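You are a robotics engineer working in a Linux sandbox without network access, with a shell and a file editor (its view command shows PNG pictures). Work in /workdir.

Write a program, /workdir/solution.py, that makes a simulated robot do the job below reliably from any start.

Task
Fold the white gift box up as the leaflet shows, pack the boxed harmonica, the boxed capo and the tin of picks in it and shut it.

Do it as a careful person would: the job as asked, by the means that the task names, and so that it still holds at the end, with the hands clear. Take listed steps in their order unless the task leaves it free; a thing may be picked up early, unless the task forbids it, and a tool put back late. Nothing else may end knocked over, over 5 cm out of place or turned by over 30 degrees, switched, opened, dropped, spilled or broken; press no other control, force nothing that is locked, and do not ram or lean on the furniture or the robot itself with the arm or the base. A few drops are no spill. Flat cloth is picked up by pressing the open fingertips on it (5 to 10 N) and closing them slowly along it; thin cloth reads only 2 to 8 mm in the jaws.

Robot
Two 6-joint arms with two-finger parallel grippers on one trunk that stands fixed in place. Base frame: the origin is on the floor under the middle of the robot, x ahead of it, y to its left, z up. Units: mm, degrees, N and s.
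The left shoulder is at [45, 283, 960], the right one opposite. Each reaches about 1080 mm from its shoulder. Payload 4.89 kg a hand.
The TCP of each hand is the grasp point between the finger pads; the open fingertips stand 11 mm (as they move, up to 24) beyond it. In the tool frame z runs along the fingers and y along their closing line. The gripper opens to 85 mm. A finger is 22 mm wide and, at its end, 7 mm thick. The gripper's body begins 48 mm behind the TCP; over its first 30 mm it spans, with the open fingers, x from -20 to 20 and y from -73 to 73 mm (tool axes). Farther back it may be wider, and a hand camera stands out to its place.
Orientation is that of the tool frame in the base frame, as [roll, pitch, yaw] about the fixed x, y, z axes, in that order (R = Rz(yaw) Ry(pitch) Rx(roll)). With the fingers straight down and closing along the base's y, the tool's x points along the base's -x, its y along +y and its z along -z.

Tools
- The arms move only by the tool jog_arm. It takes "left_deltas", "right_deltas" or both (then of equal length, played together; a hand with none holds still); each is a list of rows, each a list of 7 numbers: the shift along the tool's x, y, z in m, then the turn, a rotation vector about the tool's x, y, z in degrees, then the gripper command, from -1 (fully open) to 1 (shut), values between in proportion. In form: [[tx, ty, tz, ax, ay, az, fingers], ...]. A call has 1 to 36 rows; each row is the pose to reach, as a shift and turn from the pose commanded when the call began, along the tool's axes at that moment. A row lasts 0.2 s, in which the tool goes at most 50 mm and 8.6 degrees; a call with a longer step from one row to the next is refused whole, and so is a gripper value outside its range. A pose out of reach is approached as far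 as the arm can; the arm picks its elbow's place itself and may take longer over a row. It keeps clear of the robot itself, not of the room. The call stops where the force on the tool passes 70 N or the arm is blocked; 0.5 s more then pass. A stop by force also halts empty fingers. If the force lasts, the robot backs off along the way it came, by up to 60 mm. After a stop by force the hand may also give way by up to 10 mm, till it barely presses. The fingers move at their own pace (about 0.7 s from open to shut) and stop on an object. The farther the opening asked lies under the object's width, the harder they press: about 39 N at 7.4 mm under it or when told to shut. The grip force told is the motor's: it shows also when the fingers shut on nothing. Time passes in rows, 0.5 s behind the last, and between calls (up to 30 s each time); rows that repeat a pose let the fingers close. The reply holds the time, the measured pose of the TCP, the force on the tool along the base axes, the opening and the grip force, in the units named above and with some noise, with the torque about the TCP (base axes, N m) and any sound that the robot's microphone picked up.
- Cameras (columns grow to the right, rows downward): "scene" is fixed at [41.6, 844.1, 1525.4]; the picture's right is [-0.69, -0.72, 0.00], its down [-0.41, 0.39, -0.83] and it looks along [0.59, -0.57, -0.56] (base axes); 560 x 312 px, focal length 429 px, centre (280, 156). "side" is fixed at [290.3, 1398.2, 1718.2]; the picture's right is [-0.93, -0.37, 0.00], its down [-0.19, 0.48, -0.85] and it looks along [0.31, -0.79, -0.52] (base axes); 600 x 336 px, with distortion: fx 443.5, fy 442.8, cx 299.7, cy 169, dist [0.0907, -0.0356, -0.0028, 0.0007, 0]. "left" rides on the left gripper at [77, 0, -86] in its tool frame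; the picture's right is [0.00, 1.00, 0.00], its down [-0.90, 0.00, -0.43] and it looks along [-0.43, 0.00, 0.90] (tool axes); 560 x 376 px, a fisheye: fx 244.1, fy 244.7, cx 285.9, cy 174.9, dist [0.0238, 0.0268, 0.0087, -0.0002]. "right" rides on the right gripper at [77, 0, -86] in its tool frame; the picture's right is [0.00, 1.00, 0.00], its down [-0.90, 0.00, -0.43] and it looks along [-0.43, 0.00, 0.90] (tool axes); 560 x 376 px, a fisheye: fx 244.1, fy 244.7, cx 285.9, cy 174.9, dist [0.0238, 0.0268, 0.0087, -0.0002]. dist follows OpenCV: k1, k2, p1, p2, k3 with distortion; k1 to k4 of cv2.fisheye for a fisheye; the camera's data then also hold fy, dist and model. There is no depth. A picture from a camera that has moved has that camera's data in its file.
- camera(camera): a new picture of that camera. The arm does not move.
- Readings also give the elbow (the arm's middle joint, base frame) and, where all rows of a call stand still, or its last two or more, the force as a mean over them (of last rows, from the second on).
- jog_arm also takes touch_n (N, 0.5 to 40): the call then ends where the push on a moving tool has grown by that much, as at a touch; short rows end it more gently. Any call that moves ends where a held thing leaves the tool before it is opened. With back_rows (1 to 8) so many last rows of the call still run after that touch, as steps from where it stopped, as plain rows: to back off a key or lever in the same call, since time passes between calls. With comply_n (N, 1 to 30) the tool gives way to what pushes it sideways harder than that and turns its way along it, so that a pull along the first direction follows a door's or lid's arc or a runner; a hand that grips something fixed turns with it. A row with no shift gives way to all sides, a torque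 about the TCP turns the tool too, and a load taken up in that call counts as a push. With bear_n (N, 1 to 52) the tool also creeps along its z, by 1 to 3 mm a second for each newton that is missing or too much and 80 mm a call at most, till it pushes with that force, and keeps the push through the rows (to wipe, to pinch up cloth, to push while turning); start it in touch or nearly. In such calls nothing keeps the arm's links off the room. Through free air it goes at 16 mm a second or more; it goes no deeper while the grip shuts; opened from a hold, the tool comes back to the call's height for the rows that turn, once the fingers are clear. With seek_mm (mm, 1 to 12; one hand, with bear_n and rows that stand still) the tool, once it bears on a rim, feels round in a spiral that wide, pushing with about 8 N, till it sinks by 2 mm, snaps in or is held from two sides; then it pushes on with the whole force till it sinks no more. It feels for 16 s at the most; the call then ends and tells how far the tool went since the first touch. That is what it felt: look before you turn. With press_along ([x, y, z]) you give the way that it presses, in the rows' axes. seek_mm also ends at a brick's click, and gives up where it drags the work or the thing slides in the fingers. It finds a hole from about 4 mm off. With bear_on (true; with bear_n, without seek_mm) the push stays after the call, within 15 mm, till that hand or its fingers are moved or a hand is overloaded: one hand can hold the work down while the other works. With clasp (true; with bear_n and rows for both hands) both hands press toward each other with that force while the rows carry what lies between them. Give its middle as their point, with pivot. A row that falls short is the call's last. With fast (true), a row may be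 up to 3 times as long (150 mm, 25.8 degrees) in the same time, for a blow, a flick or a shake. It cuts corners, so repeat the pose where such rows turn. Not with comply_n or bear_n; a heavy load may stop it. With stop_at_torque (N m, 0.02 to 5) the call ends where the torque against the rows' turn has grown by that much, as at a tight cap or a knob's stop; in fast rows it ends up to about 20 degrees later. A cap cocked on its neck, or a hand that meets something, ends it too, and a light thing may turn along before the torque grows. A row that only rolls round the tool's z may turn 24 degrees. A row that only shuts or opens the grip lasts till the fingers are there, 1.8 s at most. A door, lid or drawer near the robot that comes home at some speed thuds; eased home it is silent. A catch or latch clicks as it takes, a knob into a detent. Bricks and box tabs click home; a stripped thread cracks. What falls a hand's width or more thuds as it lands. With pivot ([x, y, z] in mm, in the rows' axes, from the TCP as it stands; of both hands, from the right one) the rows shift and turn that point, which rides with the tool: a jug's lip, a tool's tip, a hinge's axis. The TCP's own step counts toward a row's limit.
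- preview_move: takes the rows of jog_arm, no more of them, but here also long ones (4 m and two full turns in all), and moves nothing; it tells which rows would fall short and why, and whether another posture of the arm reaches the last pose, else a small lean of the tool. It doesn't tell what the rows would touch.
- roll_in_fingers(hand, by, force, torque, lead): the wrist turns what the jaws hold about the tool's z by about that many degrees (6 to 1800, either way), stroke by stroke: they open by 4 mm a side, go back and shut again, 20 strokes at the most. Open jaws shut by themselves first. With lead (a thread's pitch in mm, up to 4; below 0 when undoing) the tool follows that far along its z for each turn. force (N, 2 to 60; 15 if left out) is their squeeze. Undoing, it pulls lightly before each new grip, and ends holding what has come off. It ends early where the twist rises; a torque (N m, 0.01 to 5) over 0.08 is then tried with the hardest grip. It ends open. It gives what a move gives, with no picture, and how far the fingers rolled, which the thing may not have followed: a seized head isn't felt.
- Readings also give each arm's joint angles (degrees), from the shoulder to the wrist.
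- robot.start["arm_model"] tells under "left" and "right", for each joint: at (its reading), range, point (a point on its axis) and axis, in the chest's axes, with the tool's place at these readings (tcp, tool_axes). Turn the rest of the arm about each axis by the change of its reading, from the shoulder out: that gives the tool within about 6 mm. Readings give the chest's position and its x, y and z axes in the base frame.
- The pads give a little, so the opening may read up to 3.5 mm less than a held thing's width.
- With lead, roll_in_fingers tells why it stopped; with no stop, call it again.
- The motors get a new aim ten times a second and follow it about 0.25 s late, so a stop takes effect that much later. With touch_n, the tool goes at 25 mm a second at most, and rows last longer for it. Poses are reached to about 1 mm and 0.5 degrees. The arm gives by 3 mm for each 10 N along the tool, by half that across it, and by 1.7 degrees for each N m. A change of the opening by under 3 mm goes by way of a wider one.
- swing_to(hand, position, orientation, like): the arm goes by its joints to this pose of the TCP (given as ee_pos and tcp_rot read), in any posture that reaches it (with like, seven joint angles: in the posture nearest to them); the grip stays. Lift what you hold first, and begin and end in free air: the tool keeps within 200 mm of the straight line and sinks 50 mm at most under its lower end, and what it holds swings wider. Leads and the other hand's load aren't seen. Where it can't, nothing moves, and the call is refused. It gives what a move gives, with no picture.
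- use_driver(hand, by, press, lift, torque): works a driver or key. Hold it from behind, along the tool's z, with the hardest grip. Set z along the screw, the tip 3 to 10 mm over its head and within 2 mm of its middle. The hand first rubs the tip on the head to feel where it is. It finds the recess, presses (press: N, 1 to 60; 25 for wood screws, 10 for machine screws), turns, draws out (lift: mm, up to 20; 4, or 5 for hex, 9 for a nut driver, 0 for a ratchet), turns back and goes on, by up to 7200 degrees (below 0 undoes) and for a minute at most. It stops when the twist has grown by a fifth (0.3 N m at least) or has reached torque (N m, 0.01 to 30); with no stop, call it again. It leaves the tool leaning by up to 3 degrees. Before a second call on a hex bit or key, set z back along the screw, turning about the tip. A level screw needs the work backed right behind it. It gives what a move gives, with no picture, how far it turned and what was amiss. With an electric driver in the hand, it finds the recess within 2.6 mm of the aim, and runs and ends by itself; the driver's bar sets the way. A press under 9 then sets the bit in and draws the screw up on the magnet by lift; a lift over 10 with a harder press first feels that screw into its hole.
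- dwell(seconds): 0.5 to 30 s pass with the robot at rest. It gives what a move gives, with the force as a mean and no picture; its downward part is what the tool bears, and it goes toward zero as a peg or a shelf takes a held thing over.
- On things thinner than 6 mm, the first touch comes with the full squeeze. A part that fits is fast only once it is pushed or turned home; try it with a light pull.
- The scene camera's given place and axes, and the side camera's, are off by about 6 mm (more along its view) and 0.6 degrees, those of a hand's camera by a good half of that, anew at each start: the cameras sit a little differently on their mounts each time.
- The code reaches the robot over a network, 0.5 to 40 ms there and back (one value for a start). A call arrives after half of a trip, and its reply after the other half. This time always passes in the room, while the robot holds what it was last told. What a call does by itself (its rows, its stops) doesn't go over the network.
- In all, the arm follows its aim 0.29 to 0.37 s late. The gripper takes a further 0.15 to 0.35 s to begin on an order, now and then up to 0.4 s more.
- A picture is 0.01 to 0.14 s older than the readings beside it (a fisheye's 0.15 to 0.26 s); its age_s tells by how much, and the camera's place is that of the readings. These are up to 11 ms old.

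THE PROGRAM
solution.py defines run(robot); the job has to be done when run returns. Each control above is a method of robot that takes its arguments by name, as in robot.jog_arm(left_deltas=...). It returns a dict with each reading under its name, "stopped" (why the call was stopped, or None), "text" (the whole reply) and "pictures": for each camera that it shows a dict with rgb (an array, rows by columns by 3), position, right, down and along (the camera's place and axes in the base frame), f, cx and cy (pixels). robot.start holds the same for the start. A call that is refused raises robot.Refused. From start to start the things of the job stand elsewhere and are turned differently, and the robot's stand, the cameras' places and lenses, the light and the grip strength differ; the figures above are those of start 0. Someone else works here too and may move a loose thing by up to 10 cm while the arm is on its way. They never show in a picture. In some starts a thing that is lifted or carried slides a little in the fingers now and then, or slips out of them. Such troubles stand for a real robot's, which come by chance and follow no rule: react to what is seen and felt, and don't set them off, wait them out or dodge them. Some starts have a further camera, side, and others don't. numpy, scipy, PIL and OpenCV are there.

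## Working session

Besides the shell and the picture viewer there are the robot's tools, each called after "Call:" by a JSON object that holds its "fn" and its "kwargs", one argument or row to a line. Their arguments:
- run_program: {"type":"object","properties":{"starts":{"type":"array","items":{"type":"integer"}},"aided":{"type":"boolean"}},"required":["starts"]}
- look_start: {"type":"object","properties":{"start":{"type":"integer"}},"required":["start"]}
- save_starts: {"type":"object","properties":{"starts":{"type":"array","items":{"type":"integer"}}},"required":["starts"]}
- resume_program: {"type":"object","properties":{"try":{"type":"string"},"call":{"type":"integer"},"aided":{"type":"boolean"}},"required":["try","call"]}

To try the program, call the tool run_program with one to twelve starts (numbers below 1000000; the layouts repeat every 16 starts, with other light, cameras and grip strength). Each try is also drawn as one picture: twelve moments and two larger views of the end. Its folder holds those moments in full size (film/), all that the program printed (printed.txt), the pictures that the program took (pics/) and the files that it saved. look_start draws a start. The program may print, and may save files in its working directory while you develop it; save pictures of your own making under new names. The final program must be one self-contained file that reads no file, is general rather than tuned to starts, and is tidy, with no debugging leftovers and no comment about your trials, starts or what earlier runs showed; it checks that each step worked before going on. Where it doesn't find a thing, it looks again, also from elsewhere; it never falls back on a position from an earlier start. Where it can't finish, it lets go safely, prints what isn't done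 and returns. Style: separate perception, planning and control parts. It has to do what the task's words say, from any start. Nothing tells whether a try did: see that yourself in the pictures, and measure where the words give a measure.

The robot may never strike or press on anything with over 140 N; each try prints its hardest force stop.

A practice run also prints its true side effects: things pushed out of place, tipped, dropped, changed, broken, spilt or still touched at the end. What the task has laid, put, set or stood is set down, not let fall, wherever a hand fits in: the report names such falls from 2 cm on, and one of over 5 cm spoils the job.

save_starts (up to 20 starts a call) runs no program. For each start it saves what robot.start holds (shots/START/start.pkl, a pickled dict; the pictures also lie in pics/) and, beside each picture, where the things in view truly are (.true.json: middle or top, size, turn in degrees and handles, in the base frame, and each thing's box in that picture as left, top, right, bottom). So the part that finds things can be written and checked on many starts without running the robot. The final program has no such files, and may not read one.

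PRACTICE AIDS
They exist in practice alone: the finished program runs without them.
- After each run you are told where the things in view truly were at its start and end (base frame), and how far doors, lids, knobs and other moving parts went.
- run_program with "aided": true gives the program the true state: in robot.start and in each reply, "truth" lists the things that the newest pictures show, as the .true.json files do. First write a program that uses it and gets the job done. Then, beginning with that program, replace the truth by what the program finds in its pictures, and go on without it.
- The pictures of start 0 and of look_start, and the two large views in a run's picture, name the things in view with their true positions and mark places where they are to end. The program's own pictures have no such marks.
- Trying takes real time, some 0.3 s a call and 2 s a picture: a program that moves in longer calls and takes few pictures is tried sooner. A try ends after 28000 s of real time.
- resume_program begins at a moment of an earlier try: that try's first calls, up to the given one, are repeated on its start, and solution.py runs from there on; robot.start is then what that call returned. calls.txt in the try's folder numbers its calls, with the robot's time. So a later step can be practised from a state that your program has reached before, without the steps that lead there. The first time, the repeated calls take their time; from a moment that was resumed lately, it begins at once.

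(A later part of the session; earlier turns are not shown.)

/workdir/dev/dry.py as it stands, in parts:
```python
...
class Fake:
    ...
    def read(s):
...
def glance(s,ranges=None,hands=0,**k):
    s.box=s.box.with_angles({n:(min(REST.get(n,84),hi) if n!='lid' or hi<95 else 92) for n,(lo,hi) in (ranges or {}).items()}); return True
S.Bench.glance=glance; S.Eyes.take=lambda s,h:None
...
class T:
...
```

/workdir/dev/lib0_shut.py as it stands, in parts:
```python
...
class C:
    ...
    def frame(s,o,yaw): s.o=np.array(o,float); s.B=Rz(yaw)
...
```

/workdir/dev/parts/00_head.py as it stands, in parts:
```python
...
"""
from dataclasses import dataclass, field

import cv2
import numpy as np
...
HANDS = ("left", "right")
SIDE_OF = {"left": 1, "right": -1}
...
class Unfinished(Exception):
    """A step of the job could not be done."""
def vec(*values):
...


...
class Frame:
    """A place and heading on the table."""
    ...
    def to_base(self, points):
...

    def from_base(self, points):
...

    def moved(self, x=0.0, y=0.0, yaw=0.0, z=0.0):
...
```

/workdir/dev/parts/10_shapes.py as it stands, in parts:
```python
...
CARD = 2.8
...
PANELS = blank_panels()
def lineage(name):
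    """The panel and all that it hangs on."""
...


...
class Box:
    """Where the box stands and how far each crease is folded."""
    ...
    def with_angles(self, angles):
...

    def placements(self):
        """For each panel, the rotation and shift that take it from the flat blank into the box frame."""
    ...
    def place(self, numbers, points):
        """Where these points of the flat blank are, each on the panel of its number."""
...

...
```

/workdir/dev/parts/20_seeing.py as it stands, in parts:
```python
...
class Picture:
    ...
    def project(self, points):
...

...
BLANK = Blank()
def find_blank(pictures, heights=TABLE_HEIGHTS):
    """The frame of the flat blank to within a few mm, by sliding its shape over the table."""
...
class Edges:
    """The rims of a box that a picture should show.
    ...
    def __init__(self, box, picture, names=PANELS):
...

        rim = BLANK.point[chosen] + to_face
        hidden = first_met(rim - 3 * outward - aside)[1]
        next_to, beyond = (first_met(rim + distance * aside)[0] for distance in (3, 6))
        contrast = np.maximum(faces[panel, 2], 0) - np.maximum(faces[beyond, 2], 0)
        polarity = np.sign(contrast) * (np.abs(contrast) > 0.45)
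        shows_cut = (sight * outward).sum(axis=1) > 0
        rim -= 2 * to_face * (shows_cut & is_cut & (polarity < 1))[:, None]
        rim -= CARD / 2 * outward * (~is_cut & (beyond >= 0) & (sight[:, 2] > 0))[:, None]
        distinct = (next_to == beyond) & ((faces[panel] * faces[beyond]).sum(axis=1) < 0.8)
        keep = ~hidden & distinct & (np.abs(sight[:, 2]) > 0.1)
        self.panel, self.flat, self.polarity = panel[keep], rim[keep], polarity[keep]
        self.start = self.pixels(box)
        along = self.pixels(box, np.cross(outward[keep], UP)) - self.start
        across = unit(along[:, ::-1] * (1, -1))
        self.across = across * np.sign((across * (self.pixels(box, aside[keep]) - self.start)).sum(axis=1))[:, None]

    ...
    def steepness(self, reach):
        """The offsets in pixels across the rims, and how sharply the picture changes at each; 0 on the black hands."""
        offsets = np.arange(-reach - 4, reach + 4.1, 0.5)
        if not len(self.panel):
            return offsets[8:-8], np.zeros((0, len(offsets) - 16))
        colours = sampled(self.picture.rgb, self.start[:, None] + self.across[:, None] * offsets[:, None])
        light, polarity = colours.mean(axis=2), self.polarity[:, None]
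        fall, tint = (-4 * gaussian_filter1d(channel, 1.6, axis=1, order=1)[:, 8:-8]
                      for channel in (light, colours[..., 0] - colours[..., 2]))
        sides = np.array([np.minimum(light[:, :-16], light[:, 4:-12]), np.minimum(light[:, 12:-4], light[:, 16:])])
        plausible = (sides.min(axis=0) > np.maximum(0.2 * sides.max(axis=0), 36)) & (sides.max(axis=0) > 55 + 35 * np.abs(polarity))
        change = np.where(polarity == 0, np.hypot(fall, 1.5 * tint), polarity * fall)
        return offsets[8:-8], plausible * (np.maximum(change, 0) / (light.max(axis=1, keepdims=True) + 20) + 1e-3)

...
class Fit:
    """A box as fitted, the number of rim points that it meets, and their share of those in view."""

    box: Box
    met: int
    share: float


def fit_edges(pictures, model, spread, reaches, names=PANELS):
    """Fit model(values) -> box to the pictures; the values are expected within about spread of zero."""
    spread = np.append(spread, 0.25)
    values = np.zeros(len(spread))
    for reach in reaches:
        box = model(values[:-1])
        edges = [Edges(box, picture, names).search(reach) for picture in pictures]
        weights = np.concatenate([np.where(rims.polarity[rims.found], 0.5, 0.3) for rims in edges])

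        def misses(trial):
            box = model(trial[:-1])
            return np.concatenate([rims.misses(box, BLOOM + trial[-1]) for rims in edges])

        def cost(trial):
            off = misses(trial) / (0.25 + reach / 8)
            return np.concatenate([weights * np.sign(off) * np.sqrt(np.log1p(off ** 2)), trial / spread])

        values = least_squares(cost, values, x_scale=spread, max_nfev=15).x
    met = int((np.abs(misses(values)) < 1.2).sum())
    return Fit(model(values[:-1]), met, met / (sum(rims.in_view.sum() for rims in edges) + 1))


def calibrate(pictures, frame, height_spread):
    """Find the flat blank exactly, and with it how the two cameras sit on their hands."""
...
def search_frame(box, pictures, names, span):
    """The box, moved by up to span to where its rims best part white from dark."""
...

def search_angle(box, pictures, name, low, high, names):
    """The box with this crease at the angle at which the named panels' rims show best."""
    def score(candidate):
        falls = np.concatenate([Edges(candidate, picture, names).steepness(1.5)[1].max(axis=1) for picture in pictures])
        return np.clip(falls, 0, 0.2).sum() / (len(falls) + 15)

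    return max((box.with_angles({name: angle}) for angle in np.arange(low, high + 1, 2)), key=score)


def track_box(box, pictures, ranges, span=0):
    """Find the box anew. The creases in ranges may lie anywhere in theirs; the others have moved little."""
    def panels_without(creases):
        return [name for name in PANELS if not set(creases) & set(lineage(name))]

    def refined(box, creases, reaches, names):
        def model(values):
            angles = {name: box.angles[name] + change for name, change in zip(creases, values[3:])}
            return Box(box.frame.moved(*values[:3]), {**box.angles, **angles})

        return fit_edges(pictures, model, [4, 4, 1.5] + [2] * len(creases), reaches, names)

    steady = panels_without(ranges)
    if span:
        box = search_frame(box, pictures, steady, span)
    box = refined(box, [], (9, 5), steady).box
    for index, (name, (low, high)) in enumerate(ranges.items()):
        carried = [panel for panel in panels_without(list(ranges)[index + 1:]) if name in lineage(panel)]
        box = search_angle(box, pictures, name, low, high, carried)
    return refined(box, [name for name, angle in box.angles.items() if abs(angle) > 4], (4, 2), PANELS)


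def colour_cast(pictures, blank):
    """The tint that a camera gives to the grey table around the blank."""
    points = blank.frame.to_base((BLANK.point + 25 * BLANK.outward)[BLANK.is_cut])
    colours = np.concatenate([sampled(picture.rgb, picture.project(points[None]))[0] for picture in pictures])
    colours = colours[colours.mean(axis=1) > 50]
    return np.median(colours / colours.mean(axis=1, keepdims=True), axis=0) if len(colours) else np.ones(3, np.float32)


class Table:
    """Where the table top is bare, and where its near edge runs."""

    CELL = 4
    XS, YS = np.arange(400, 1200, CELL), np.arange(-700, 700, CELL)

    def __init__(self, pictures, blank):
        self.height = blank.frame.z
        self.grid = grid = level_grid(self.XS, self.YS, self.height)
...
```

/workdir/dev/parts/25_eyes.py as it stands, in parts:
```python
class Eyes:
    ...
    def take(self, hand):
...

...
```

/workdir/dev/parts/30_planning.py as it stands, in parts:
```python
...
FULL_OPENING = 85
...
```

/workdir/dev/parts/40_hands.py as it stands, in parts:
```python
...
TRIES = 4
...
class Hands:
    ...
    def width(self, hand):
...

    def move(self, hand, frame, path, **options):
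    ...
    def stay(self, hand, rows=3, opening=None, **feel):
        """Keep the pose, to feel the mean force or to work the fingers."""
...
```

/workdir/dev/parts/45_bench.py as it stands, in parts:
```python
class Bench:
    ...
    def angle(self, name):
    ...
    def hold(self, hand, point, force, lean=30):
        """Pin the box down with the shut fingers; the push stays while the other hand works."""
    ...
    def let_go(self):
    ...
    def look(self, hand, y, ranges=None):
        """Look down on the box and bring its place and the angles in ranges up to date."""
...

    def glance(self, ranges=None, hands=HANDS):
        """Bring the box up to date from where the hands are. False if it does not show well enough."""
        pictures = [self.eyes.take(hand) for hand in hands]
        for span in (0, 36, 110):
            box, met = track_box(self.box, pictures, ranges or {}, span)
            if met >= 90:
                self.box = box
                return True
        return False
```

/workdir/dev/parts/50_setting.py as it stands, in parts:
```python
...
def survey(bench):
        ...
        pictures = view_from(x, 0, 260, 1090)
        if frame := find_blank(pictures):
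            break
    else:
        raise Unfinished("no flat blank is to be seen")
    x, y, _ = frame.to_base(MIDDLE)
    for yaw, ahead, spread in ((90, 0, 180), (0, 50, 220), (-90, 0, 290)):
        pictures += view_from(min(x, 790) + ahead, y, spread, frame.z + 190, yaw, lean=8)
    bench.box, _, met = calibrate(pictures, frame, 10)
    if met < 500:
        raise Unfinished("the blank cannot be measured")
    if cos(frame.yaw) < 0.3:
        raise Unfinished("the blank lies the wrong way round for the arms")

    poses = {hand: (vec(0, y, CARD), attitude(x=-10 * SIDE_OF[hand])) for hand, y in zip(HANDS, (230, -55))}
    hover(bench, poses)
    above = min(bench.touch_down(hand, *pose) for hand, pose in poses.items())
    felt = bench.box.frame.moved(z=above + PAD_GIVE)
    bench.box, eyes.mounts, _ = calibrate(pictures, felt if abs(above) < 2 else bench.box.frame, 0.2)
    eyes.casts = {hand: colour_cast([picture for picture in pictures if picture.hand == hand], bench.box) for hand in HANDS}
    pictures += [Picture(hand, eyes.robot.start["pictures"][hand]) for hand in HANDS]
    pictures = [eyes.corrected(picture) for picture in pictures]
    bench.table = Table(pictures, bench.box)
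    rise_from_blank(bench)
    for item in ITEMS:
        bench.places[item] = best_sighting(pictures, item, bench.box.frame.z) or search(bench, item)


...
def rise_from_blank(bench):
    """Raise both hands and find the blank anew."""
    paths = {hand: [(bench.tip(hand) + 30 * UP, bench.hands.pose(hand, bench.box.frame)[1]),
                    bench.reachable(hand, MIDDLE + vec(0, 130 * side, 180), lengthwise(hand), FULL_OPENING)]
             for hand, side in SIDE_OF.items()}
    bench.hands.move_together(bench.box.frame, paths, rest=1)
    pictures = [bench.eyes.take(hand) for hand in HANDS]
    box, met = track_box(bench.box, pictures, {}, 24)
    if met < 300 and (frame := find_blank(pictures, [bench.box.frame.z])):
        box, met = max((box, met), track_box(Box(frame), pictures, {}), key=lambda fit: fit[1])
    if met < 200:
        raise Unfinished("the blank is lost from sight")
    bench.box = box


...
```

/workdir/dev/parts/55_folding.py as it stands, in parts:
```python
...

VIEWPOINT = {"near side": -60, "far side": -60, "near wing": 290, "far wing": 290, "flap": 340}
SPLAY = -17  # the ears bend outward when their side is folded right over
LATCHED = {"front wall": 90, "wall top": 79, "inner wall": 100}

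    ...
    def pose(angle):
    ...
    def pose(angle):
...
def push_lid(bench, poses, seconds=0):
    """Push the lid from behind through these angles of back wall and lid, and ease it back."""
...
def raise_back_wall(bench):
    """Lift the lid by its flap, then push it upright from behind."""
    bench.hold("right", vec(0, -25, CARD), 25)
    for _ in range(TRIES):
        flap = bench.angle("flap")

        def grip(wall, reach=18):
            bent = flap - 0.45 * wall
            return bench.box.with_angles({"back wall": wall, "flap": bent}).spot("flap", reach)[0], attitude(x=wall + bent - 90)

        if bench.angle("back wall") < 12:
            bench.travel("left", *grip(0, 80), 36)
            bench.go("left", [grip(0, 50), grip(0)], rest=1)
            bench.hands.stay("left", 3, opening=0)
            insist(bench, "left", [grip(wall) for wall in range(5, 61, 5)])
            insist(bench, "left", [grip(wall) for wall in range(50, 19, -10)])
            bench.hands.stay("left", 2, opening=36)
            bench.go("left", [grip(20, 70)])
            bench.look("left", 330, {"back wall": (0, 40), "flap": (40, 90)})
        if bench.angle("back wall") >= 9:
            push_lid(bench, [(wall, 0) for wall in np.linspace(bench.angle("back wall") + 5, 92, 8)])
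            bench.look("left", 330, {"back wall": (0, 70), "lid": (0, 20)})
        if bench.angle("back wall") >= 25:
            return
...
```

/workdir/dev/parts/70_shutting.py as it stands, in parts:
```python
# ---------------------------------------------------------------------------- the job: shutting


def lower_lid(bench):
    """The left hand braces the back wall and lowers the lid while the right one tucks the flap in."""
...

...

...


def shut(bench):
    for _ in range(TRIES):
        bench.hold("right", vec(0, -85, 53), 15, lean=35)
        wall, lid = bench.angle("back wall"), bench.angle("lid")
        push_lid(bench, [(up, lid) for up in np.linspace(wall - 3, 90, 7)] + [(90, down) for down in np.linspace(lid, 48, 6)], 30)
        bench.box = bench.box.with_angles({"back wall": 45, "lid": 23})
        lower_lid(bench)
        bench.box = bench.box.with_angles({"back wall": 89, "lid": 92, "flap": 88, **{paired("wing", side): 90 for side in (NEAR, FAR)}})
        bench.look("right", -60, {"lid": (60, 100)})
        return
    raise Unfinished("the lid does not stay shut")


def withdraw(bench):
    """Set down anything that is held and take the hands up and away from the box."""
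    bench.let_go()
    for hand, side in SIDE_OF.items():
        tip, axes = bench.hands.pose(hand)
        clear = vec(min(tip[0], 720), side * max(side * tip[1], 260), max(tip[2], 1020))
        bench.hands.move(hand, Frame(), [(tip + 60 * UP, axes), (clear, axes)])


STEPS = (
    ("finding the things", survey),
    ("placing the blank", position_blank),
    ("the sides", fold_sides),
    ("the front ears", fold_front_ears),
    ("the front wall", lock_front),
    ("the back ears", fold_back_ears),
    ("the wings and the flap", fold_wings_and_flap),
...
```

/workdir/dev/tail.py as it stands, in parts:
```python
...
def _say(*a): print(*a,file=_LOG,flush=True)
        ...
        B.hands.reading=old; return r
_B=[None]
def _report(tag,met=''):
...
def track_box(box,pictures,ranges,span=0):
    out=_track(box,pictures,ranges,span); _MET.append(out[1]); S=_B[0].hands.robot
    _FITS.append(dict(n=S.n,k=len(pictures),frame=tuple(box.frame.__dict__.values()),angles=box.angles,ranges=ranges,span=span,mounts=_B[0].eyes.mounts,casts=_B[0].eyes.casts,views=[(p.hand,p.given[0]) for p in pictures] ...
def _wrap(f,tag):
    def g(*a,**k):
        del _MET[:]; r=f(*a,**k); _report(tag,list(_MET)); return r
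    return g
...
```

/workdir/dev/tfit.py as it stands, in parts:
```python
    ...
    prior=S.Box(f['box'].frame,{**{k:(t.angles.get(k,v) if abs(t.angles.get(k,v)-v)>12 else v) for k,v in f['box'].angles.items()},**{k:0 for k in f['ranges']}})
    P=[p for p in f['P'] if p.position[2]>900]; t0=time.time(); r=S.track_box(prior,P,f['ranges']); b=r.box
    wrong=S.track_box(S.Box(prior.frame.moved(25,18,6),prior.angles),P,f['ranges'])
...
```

View /workdir/v/a.png

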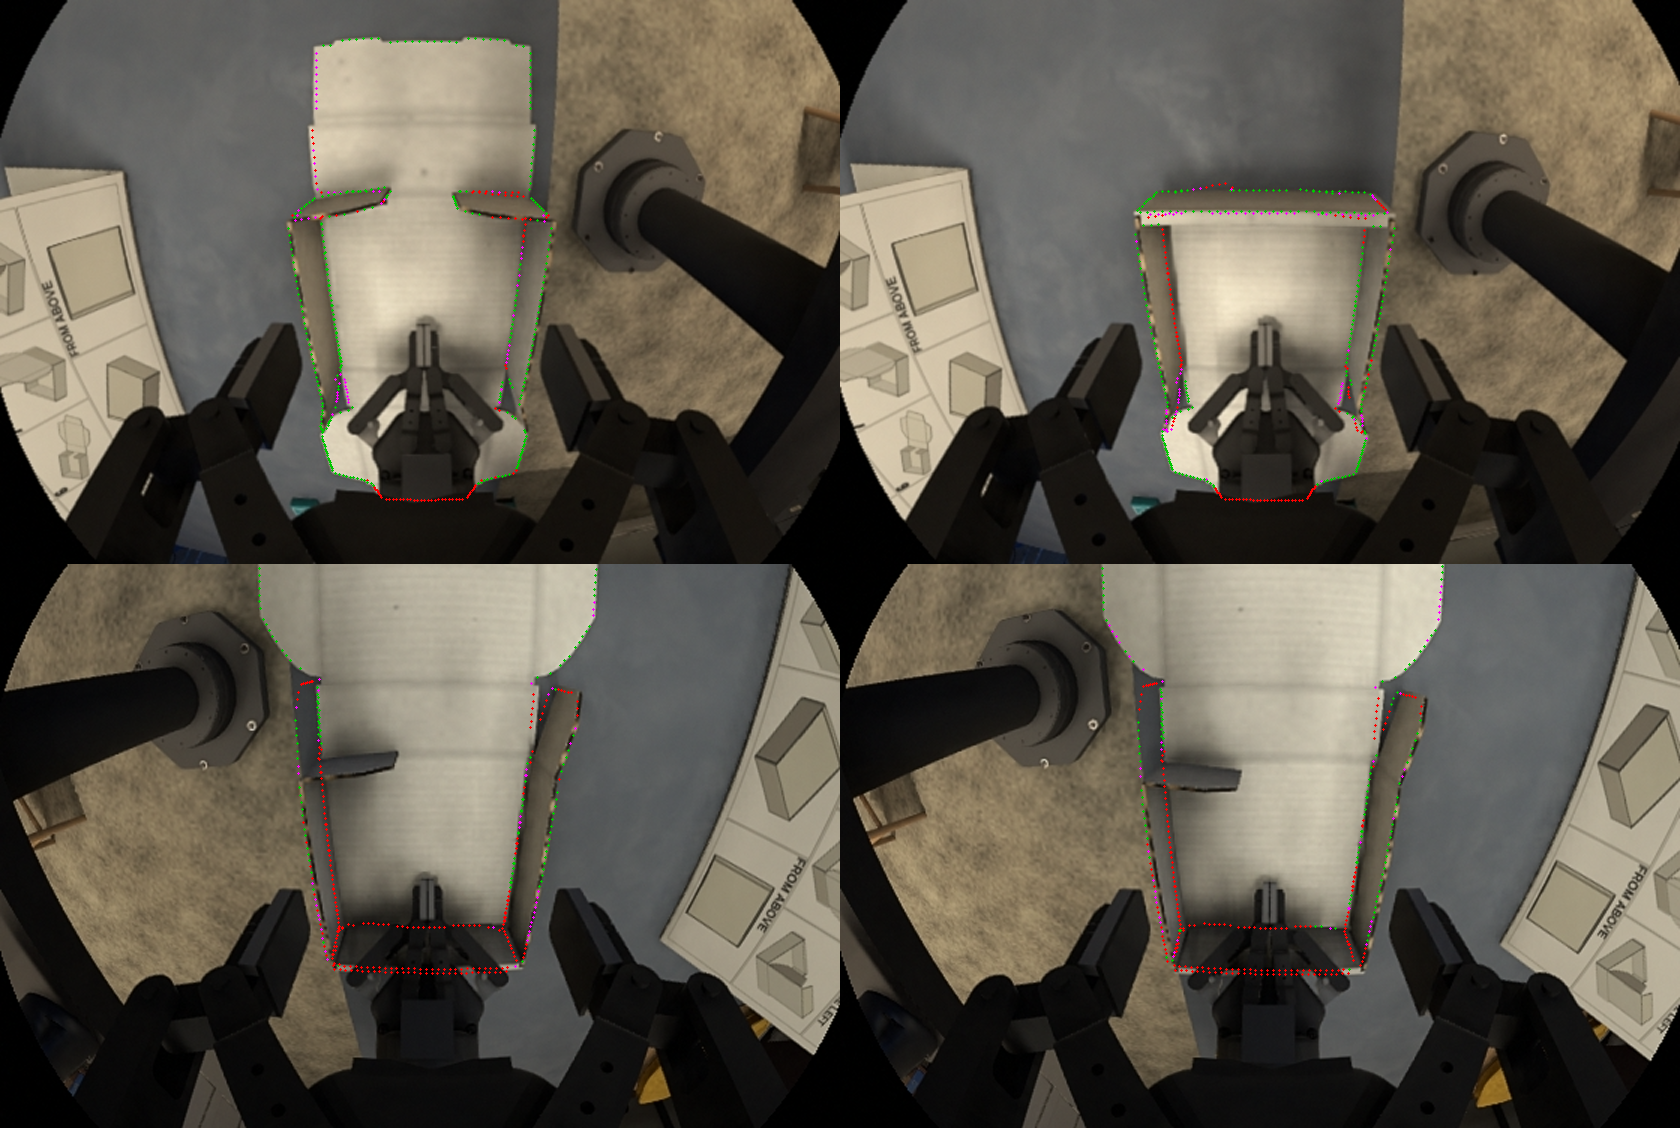

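```bash
cd /workdir && python3 - <<'E'
p='dev/parts/20_seeing.py'; s=open(p).read()
s=s.replace('''        rim -= CARD / 2 * outward * (~is_cut & (beyond >= 0) & (sight[:, 2] > 0))[:, None]
''','''        in_corner = ~is_cut & (beyond >= 0) & (sight[:, 2] > 0)
        rim += 3 * outward * (in_corner * np.where(polarity > 0, -1, 0))[:, None]
''')
s=s.replace('''        keep = ~hidden & distinct & (np.abs(sight[:, 2]) > 0.1)
        self.panel, self.flat, self.polarity = panel[keep], rim[keep], polarity[keep]
''','''        keep = ~hidden & distinct & (np.abs(sight[:, 2]) > 0.1) & ~(in_corner & (polarity < 1))
        self.panel, self.flat, self.polarity = panel[keep], rim[keep], polarity[keep]
        self.weight = np.where(in_corner | (polarity == 0), 0.25, 0.5)[keep]
''')
s=s.replace("np.where(rims.polarity[rims.found], 0.5, 0.3) for","rims.weight[rims.found] for")
s=s.replace('''        sides = np.array([np.minimum(light[:, :-16], light[:, 4:-12]), np.minimum(light[:, 12:-4], light[:, 16:])])
''','''        sides = np.array([np.maximum(light[:, :-16], light[:, 4:-12]), np.minimum(light[:, 12:-4], light[:, 16:])])
''')
a=s.index('def search_angle'); b=s.index('def track_box')
s=s[:a]+'''def lit_area(box, picture):
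    """A picture of how far the card that the camera would see faces up."""
    rotations, shifts = box.placements()
    points = box.place(BLANK.panel, BLANK.point)
    pixels = np.round(picture.project(box.frame.to_base(points))).astype(np.int32)
    eye = box.frame.from_base(picture.position)
    lit = np.zeros(picture.light.shape, np.float32)
    for number in sorted(range(len(PANELS)), key=lambda number: points[BLANK.panel == number, 2].mean()):
        normal = rotations[number, :, 2]
        facing_up = normal[2] * np.sign(normal @ (eye - shifts[number]))
        cv2.fillPoly(lit, [pixels[BLANK.panel == number]], float(np.clip(2 * facing_up - 0.6, 0, 1)))
    return lit


def search_angle(box, pictures, name, low, high, names):
    """The box with this crease at the angle that best explains the light areas and the named panels' rims."""
    whiteness = [np.clip((picture.light / np.percentile(picture.light, 98) - 0.56) / 0.12, -1, 1) * (picture.light > 40)
                 for picture in pictures]

    def score(candidate):
        steep = np.concatenate([Edges(candidate, picture, names).steepness(1.5)[1].max(axis=1) for picture in pictures])
        areas = sum((lit_area(candidate, picture) * white).sum() for picture, white in zip(pictures, whiteness))
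        return np.clip(steep, 0, 0.2).sum() / (len(steep) + 15) + areas / 8000

    return max((box.with_angles({name: angle}) for angle in np.arange(low, high + 1, 2)), key=score)


'''+s[b:]
open(p,'w').write(s)
p='dev/tfit.py'; s=open(p).read()
s=s.replace("    P=[p for","    if f['ranges']: f['ranges']=dict([next(iter(f['ranges'].items()))]) if 'side' in next(iter(f['ranges'])) else f['ranges']\n    prior=prior.with_angles({k:-17 for k,v in t.angles.items() if 'ear' in k and v<-5 and k not in f['ranges'] and prior.angles.get(k,0)>-5})\n    if prior.angles.get('wall top',0)>70: prior=prior.with_angles({k:90 for k in ('near side','far side','near front ear','far front ear')})\n    P=[p for")
open(p,'w').write(s)
E
python3 dev/tfit.py 041 042
```

```text
start0 112 err 0.8 -1.0 -0.4 met 234 0.85 (wrong 53 0.18 off 27) *ns=91/89
start0 131 err 0.0 -1.1 -0.1 met 265 0.79 (wrong 50 0.16 off 23) *fs=90/87 ffe=-16/-12 fbe=-17/-12
start13 41 err 0.2 0.1 -0.0 met 277 0.94 (wrong 75 0.25 off 22) *ns=91/89
start13 60 err -0.6 -0.2 0.4 met 272 0.78 (wrong 89 0.25 off 20) nbe=-12/-18 *fs=91/88
start3 79 err 0.3 -1.0 -0.3 met 255 0.88 (wrong 76 0.25 off 20) *ns=90/90 nfe=-18/-24 nbe=-17/-24
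start3 98 err -0.1 -0.4 0.1 met 282 0.77 (wrong 104 0.29 off 19) nbe=-31/-24 *fs=87/87
start13 67 err -0.0 -0.1 0.5 met 336 0.90 (wrong 79 0.22 off 23) nbe=-12/-18 *ffe=82/81
start13 74 err -0.1 -0.2 0.4 met 358 0.88 (wrong 72 0.20 off 24) *nfe=86/85 nbe=-12/-18
start13 115 err -0.3 -1.2 0.3 met 265 0.70 (wrong 76 0.24 off 25) nbe=-12/-18 *fw=91/90
start13 127 err 1.1 -0.6 0.6 met 144 0.63 (wrong 44 0.22 off 23) *nbe=84/85 fbe=-11/-15
start13 130 err -0.4 -0.5 0.3 met 167 0.66 (wrong 44 0.19 off 25) *nbe=84/85 fbe=-11/-15
start13 133 err -0.2 -0.9 0.3 met 225 0.77 (wrong 95 0.32 off 16) *nbe=85/85
start13 140 err 0.7 -0.4 0.4 met 178 0.75 (wrong 49 0.22 off 23) *nbe=93/92
start13 147 err 0.7 -0.2 0.6 met 151 0.68 (wrong 37 0.21 off 23) *nbe=93/92
start13 150 err -1.2 -0.1 0.3 met 158 0.64 (wrong 32 0.14 off 26) *nbe=91/92
start13 158 err 0.5 -0.7 0.6 met 172 0.73 (wrong 32 0.15 off 29) *nbe=97/97
start13 161 err -0.6 -0.7 0.4 met 170 0.71 (wrong 31 0.14 off 27) *nbe=96/97
start13 164 err 0.4 -0.7 0.6 met 201 0.75 (wrong 55 0.24 off 18) *nbe=97/97
```

```bash
cd /workdir && python3 - <<'E'
p='dev/parts/20_seeing.py'; s=open(p).read()
a=s.index('def search_angle'); b=s.index('class Table') if 'def colour_cast' not in s else s.index('def colour_cast')
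s=s[:a]+'''def search_angles(box, pictures, ranges, names):
    """The box with the creases at the angles that best explain the light areas and the named panels' rims."""
    whiteness = [np.clip((picture.light / np.percentile(picture.light, 98) - 0.56) / 0.12, -1, 1) * (picture.light > 40)
                 for picture in pictures]

    def score(candidate):
        steep = np.concatenate([Edges(candidate, picture, names).steepness(1.5)[1].max(axis=1) for picture in pictures])
        areas = sum((lit_area(candidate, picture) * white).sum() for picture, white in zip(pictures, whiteness))
        return np.clip(steep, 0, 0.2).sum() / (len(steep) + 15) + areas / 8000

    def best_of(choices):
        return max((box.with_angles(dict(zip(ranges, angles))) for angles in product(*choices)), key=score)

    step = 2 if len(ranges) == 1 else 5
    box = best_of(np.arange(low, high + 1, step) for low, high in ranges.values())
    return best_of(box.angles[name] + np.arange(1 - step, step) for name in ranges)


def track_box(box, pictures, ranges, span=0):
    """Find the box anew. The creases in ranges may lie anywhere in theirs; the others have moved little."""
    def refined(box, creases, reaches, names):
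        def model(values):
            angles = {name: box.angles[name] + change for name, change in zip(creases, values[3:])}
            return Box(box.frame.moved(*values[:3]), {**box.angles, **angles})

        return fit_edges(pictures, model, [4, 4, 1.5] + [2] * len(creases), reaches, names)

    carried = [name for name in PANELS if set(ranges) & set(lineage(name))]
    steady = [name for name in PANELS if name not in carried]
    if span:
        box = search_frame(box, pictures, steady, span)
    box = refined(box, [], (9, 5), steady).box
    if ranges:
        box = search_angles(box, pictures, ranges, carried)
    return refined(box, [name for name, angle in box.angles.items() if abs(angle) > 4 or name in ranges], (5, 3, 2), PANELS)


'''+s[b:]
s=s.replace('''    share: float


def fit_edges''','''    share: float

    @property
    def is_good(self):
        return self.met >= 70 and self.share >= 0.45


def fit_edges''')
open(p,'w').write(s)
p='dev/parts/00_head.py'; s=open(p).read()
s=s.replace("from dataclasses import dataclass, field\n","from dataclasses import dataclass, field\nfrom itertools import product\n")
open(p,'w').write(s)
p='dev/parts/50_setting.py'; s=open(p).read()
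s=s.replace('''    bench.box, _, met = calibrate(pictures, frame, 10)
    if met < 500:
        raise Unfinished("the blank cannot be measured")
''','''    fit, _ = calibrate(pictures, frame, 10)
    if not fit.is_good:
        raise Unfinished("the blank cannot be measured")
    bench.box = fit.box
''')
s=s.replace('''    bench.box, eyes.mounts, _ = calibrate(pictures, felt if abs(above) < 2 else bench.box.frame, 0.2)
''','''    fit, eyes.mounts = calibrate(pictures, felt if abs(above) < 2 else bench.box.frame, 0.2)
    bench.box = fit.box
''')
s=s.replace('''    box, met = track_box(bench.box, pictures, {}, 24)
    if met < 300 and (frame := find_blank(pictures, [bench.box.frame.z])):
        box, met = max((box, met), track_box(Box(frame), pictures, {}), key=lambda fit: fit[1])
    if met < 200:
        raise Unfinished("the blank is lost from sight")
    bench.box = box
''','''    fit = track_box(bench.box, pictures, {}, 24)
    if fit.share < 0.7 and (frame := find_blank(pictures, [bench.box.frame.z])):
        fit = max(fit, track_box(Box(frame), pictures, {}), key=lambda fit: fit.met)
    if not fit.is_good:
        raise Unfinished("the blank is lost from sight")
    bench.box = fit.box
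''')
open(p,'w').write(s)
p='dev/parts/45_bench.py'; s=open(p).read()
a=s.index('    def glance')
s=s[:a]+'''    def glance(self, ranges=None):
        """Bring the box up to date from where the raised hands are. False if it does not show well enough."""
        pictures = [self.eyes.take(hand) for hand in HANDS if self.tip(hand)[2] > 120]
        for span in (0, 36, 110):
            fit = track_box(self.box, pictures, ranges or {}, span)
            if fit.is_good:
                self.box = fit.box
                return True
        return False


'''
open(p,'w').write(s)
p='dev/parts/55_folding.py'; s=open(p).read()
s=s.replace('"flap": 340}','"flap": 230}')
s=s.replace('LATCHED = {"front wall": 90, "wall top": 79, "inner wall": 100}','LATCHED = {"front wall": 90, "wall top": 80, "inner wall": 99,\n           "near side": 89, "far side": 89, "near front ear": 90, "far front ear": 90}')
s=s.replace('bench.look("left", 330, {"back wall": (0, 40), "flap": (40, 90)})','bench.look("left", 150, {"back wall": (0, 40), "flap": (40, 90)})')
s=s.replace('bench.look("left", 330, {"back wall": (0, 70), "lid": (0, 20)})','bench.look("left", 150, {"back wall": (0, 70), "lid": (0, 20)})')
open(p,'w').write(s)
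p='dev/parts/70_shutting.py'; s=open(p).read()
a=s.index('def shut'); b=s.index('STEPS = (')
s=s[:a]+'''def shut(bench):
    """Crease the lid, lower it with the wings and the flap inside, and see that it stays down."""
    for _ in range(TRIES):
        bench.hold("right", vec(0, -84, 55.5), 15, lean=35)
        wall, lid = bench.angle("back wall"), bench.angle("lid")
        push_lid(bench, [(up, lid) for up in np.linspace(wall - 3, 90, 7)] + [(90, down) for down in np.linspace(lid, 48, 6)], 30)
        bench.box = bench.box.with_angles({"back wall": 45, "lid": 23})
        lower_lid(bench)
        bench.box = bench.box.with_angles(SHUT)
        bench.look("right", -60, {"back wall": (25, 95), "lid": (10, 100)})
        if bench.angle("back wall") > 82 and bench.angle("back wall") + bench.angle("lid") > 176:
            return
    raise Unfinished("the lid does not stay shut")


def withdraw(bench):
    """Set down anything that is held and take the hands up and away from the box."""
    hands = bench.hands
    bench.let_go()
    for hand, side in SIDE_OF.items():
        tip, axes = hands.pose(hand)
        if hands.opening[hand] == 0 and hands.width(hand) > 15:
            hands.move(hand, Frame(), [(vec(*tip[:2], bench.box.frame.z), axes)], touch_n=6)
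            hands.stay(hand, 2, opening=min(hands.width(hand) + 12, FULL_OPENING))
        clear = vec(min(tip[0], 720), side * max(side * tip[1], 260), max(tip[2], 1020))
        hands.move(hand, Frame(), [(vec(*tip[:2], max(tip[2], 950)), axes), (clear, axes)])


'''+s[b:]
s=s.replace('''def lower_lid''','''SHUT = {"back wall": 89, "lid": 92, "flap": 88, "near wing": 92, "far wing": 92}


def lower_lid''',1).replace('shutting\n\n\nSHUT','shutting\n\nSHUT')
open(p,'w').write(s)
p='dev/tail.py'; s=open(p).read()
s=s.replace("_MET.append(out[1])","_MET.append('%d/%.2f'%(out.met,out.share))")
s=s.replace('''        del _MET[:]; r=f(*a,**k); _report(tag,list(_MET)); return r''','''        del _MET[:]; r=f(*a,**k); T=dict(_B[0].hands.robot.fresh); _report(tag,' '.join(_MET))
        if _FIX and 'white gift box' in T and tag=='LOOK':
            B=_B[0]; b=T['white gift box']; fr=B.box.frame; fix=[]
            if not r or np.hypot(fr.x-b['centre'][0],fr.y-b['centre'][1])>3.5 or abs(fr.yaw-b['yaw'])>1.5: fr=Frame(*b['centre'][:2],fr.z,b['yaw']); fix.append('frame')
            tr={n[15:].replace('left','near').replace('right','far').replace('lid wing','wing').replace('lid flap','flap'):t['now'] for n,t in T.items() if 'now' in t}
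            new={n:v for n,v in tr.items() if abs(v-B.box.angles.get(n,0))>(4 if n in('back wall','lid') else 10)}
            B.box=Box(fr,{**B.box.angles,**new})
            if fix or new: _say('FIX',*fix,*new)
            return True
        return r''')
s=s.replace("_B=[None]","_B=[None]; _FIX=True")
open(p,'w').write(s)
E
python3 dev/tfit.py 042 | cut -c1-120; python3 dev/dry.py 817 -85 | grep -v 'body.*\(ear\|push_lid\|lower_lid\)'; dev/b
```

```text
start13 67 err -0.0 -0.1 0.5 met 338 0.91 (wrong 79 0.22 off 23) nbe=-12/-18 *ffe=82/81
start13 74 err -0.2 -0.2 0.4 met 355 0.87 (wrong 78 0.21 off 22) *nfe=86/85 nbe=-12/-18
start13 115 err -0.4 -1.7 0.3 met 247 0.67 (wrong 76 0.24 off 24) nbe=-12/-18 *fw=92/90
start13 127 err 1.0 -0.5 0.5 met 151 0.65 (wrong 45 0.23 off 22) *nbe=84/85 fbe=-11/-15
start13 130 err 0.0 -0.6 0.4 met 175 0.68 (wrong 46 0.19 off 25) *nbe=84/85 fbe=-11/-15
start13 133 err -0.0 -0.9 0.3 met 214 0.72 (wrong 103 0.34 off 15) *nbe=85/85
start13 140 err 0.7 -0.4 0.4 met 186 0.78 (wrong 52 0.23 off 23) *nbe=93/92
start13 147 err 0.8 -0.2 0.6 met 149 0.67 (wrong 38 0.22 off 23) *nbe=93/92
start13 150 err -0.8 -0.2 0.4 met 166 0.67 (wrong 29 0.12 off 27) *nbe=93/92
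start13 158 err 0.5 -0.8 0.6 met 176 0.74 (wrong 38 0.18 off 28) *nbe=96/97
start13 161 err -0.6 -0.7 0.4 met 170 0.71 (wrong 30 0.14 off 27) *nbe=96/97
start13 164 err 0.4 -0.7 0.6 met 207 0.77 (wrong 72 0.30 off 16) *nbe=97/97
2 the sides 175 23
3 the front ears 204 33
4 the front wall 255 66
5 the back ears 295 81
6 the wings and the flap 385 120
7 the back wall 430 136
8 packing 499 169
     body set_down/pack/pack_items 2 146 far side [25, 45, 4] [0, -190, 160]
     body pack/pack_items 2 147 far side [25, 45, 4] [0, -190, 160]
Traceback (most recent call last):
  File "/workdir/dev/dry.py", line 57, in <module>
    R.W={}; R.grip=0; step(B)
                      ~~~~^^^
  File "/tmp/parts_mod.py", line 1569, in shut
    raise Unfinished("the lid does not stay shut")
parts_mod.Unfinished: the lid does not stay shut
```

```bash
cd /workdir && sed -i 's/PACKED_AT = .*/PACKED_AT = {TIN: (19, 45), HARMONICA: (-27, 0), CAPO: (25, -28)}/' dev/parts/30_planning.py && sed -i "s/(min(REST.get(n,84),hi) if n!='lid' or hi<95 else 92)/(min(REST.get(n,84),hi) if n not in('lid','back wall') or hi<95 else 90)/" dev/dry.py && python3 dev/dry.py 817 -85 8 9| grep -v 'body.*\(ear\|push_lid\|lower_lid\)'; dev/b
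```

```text
8 packing 499 169
9 shutting the lid 586 190
withdraw {}
```

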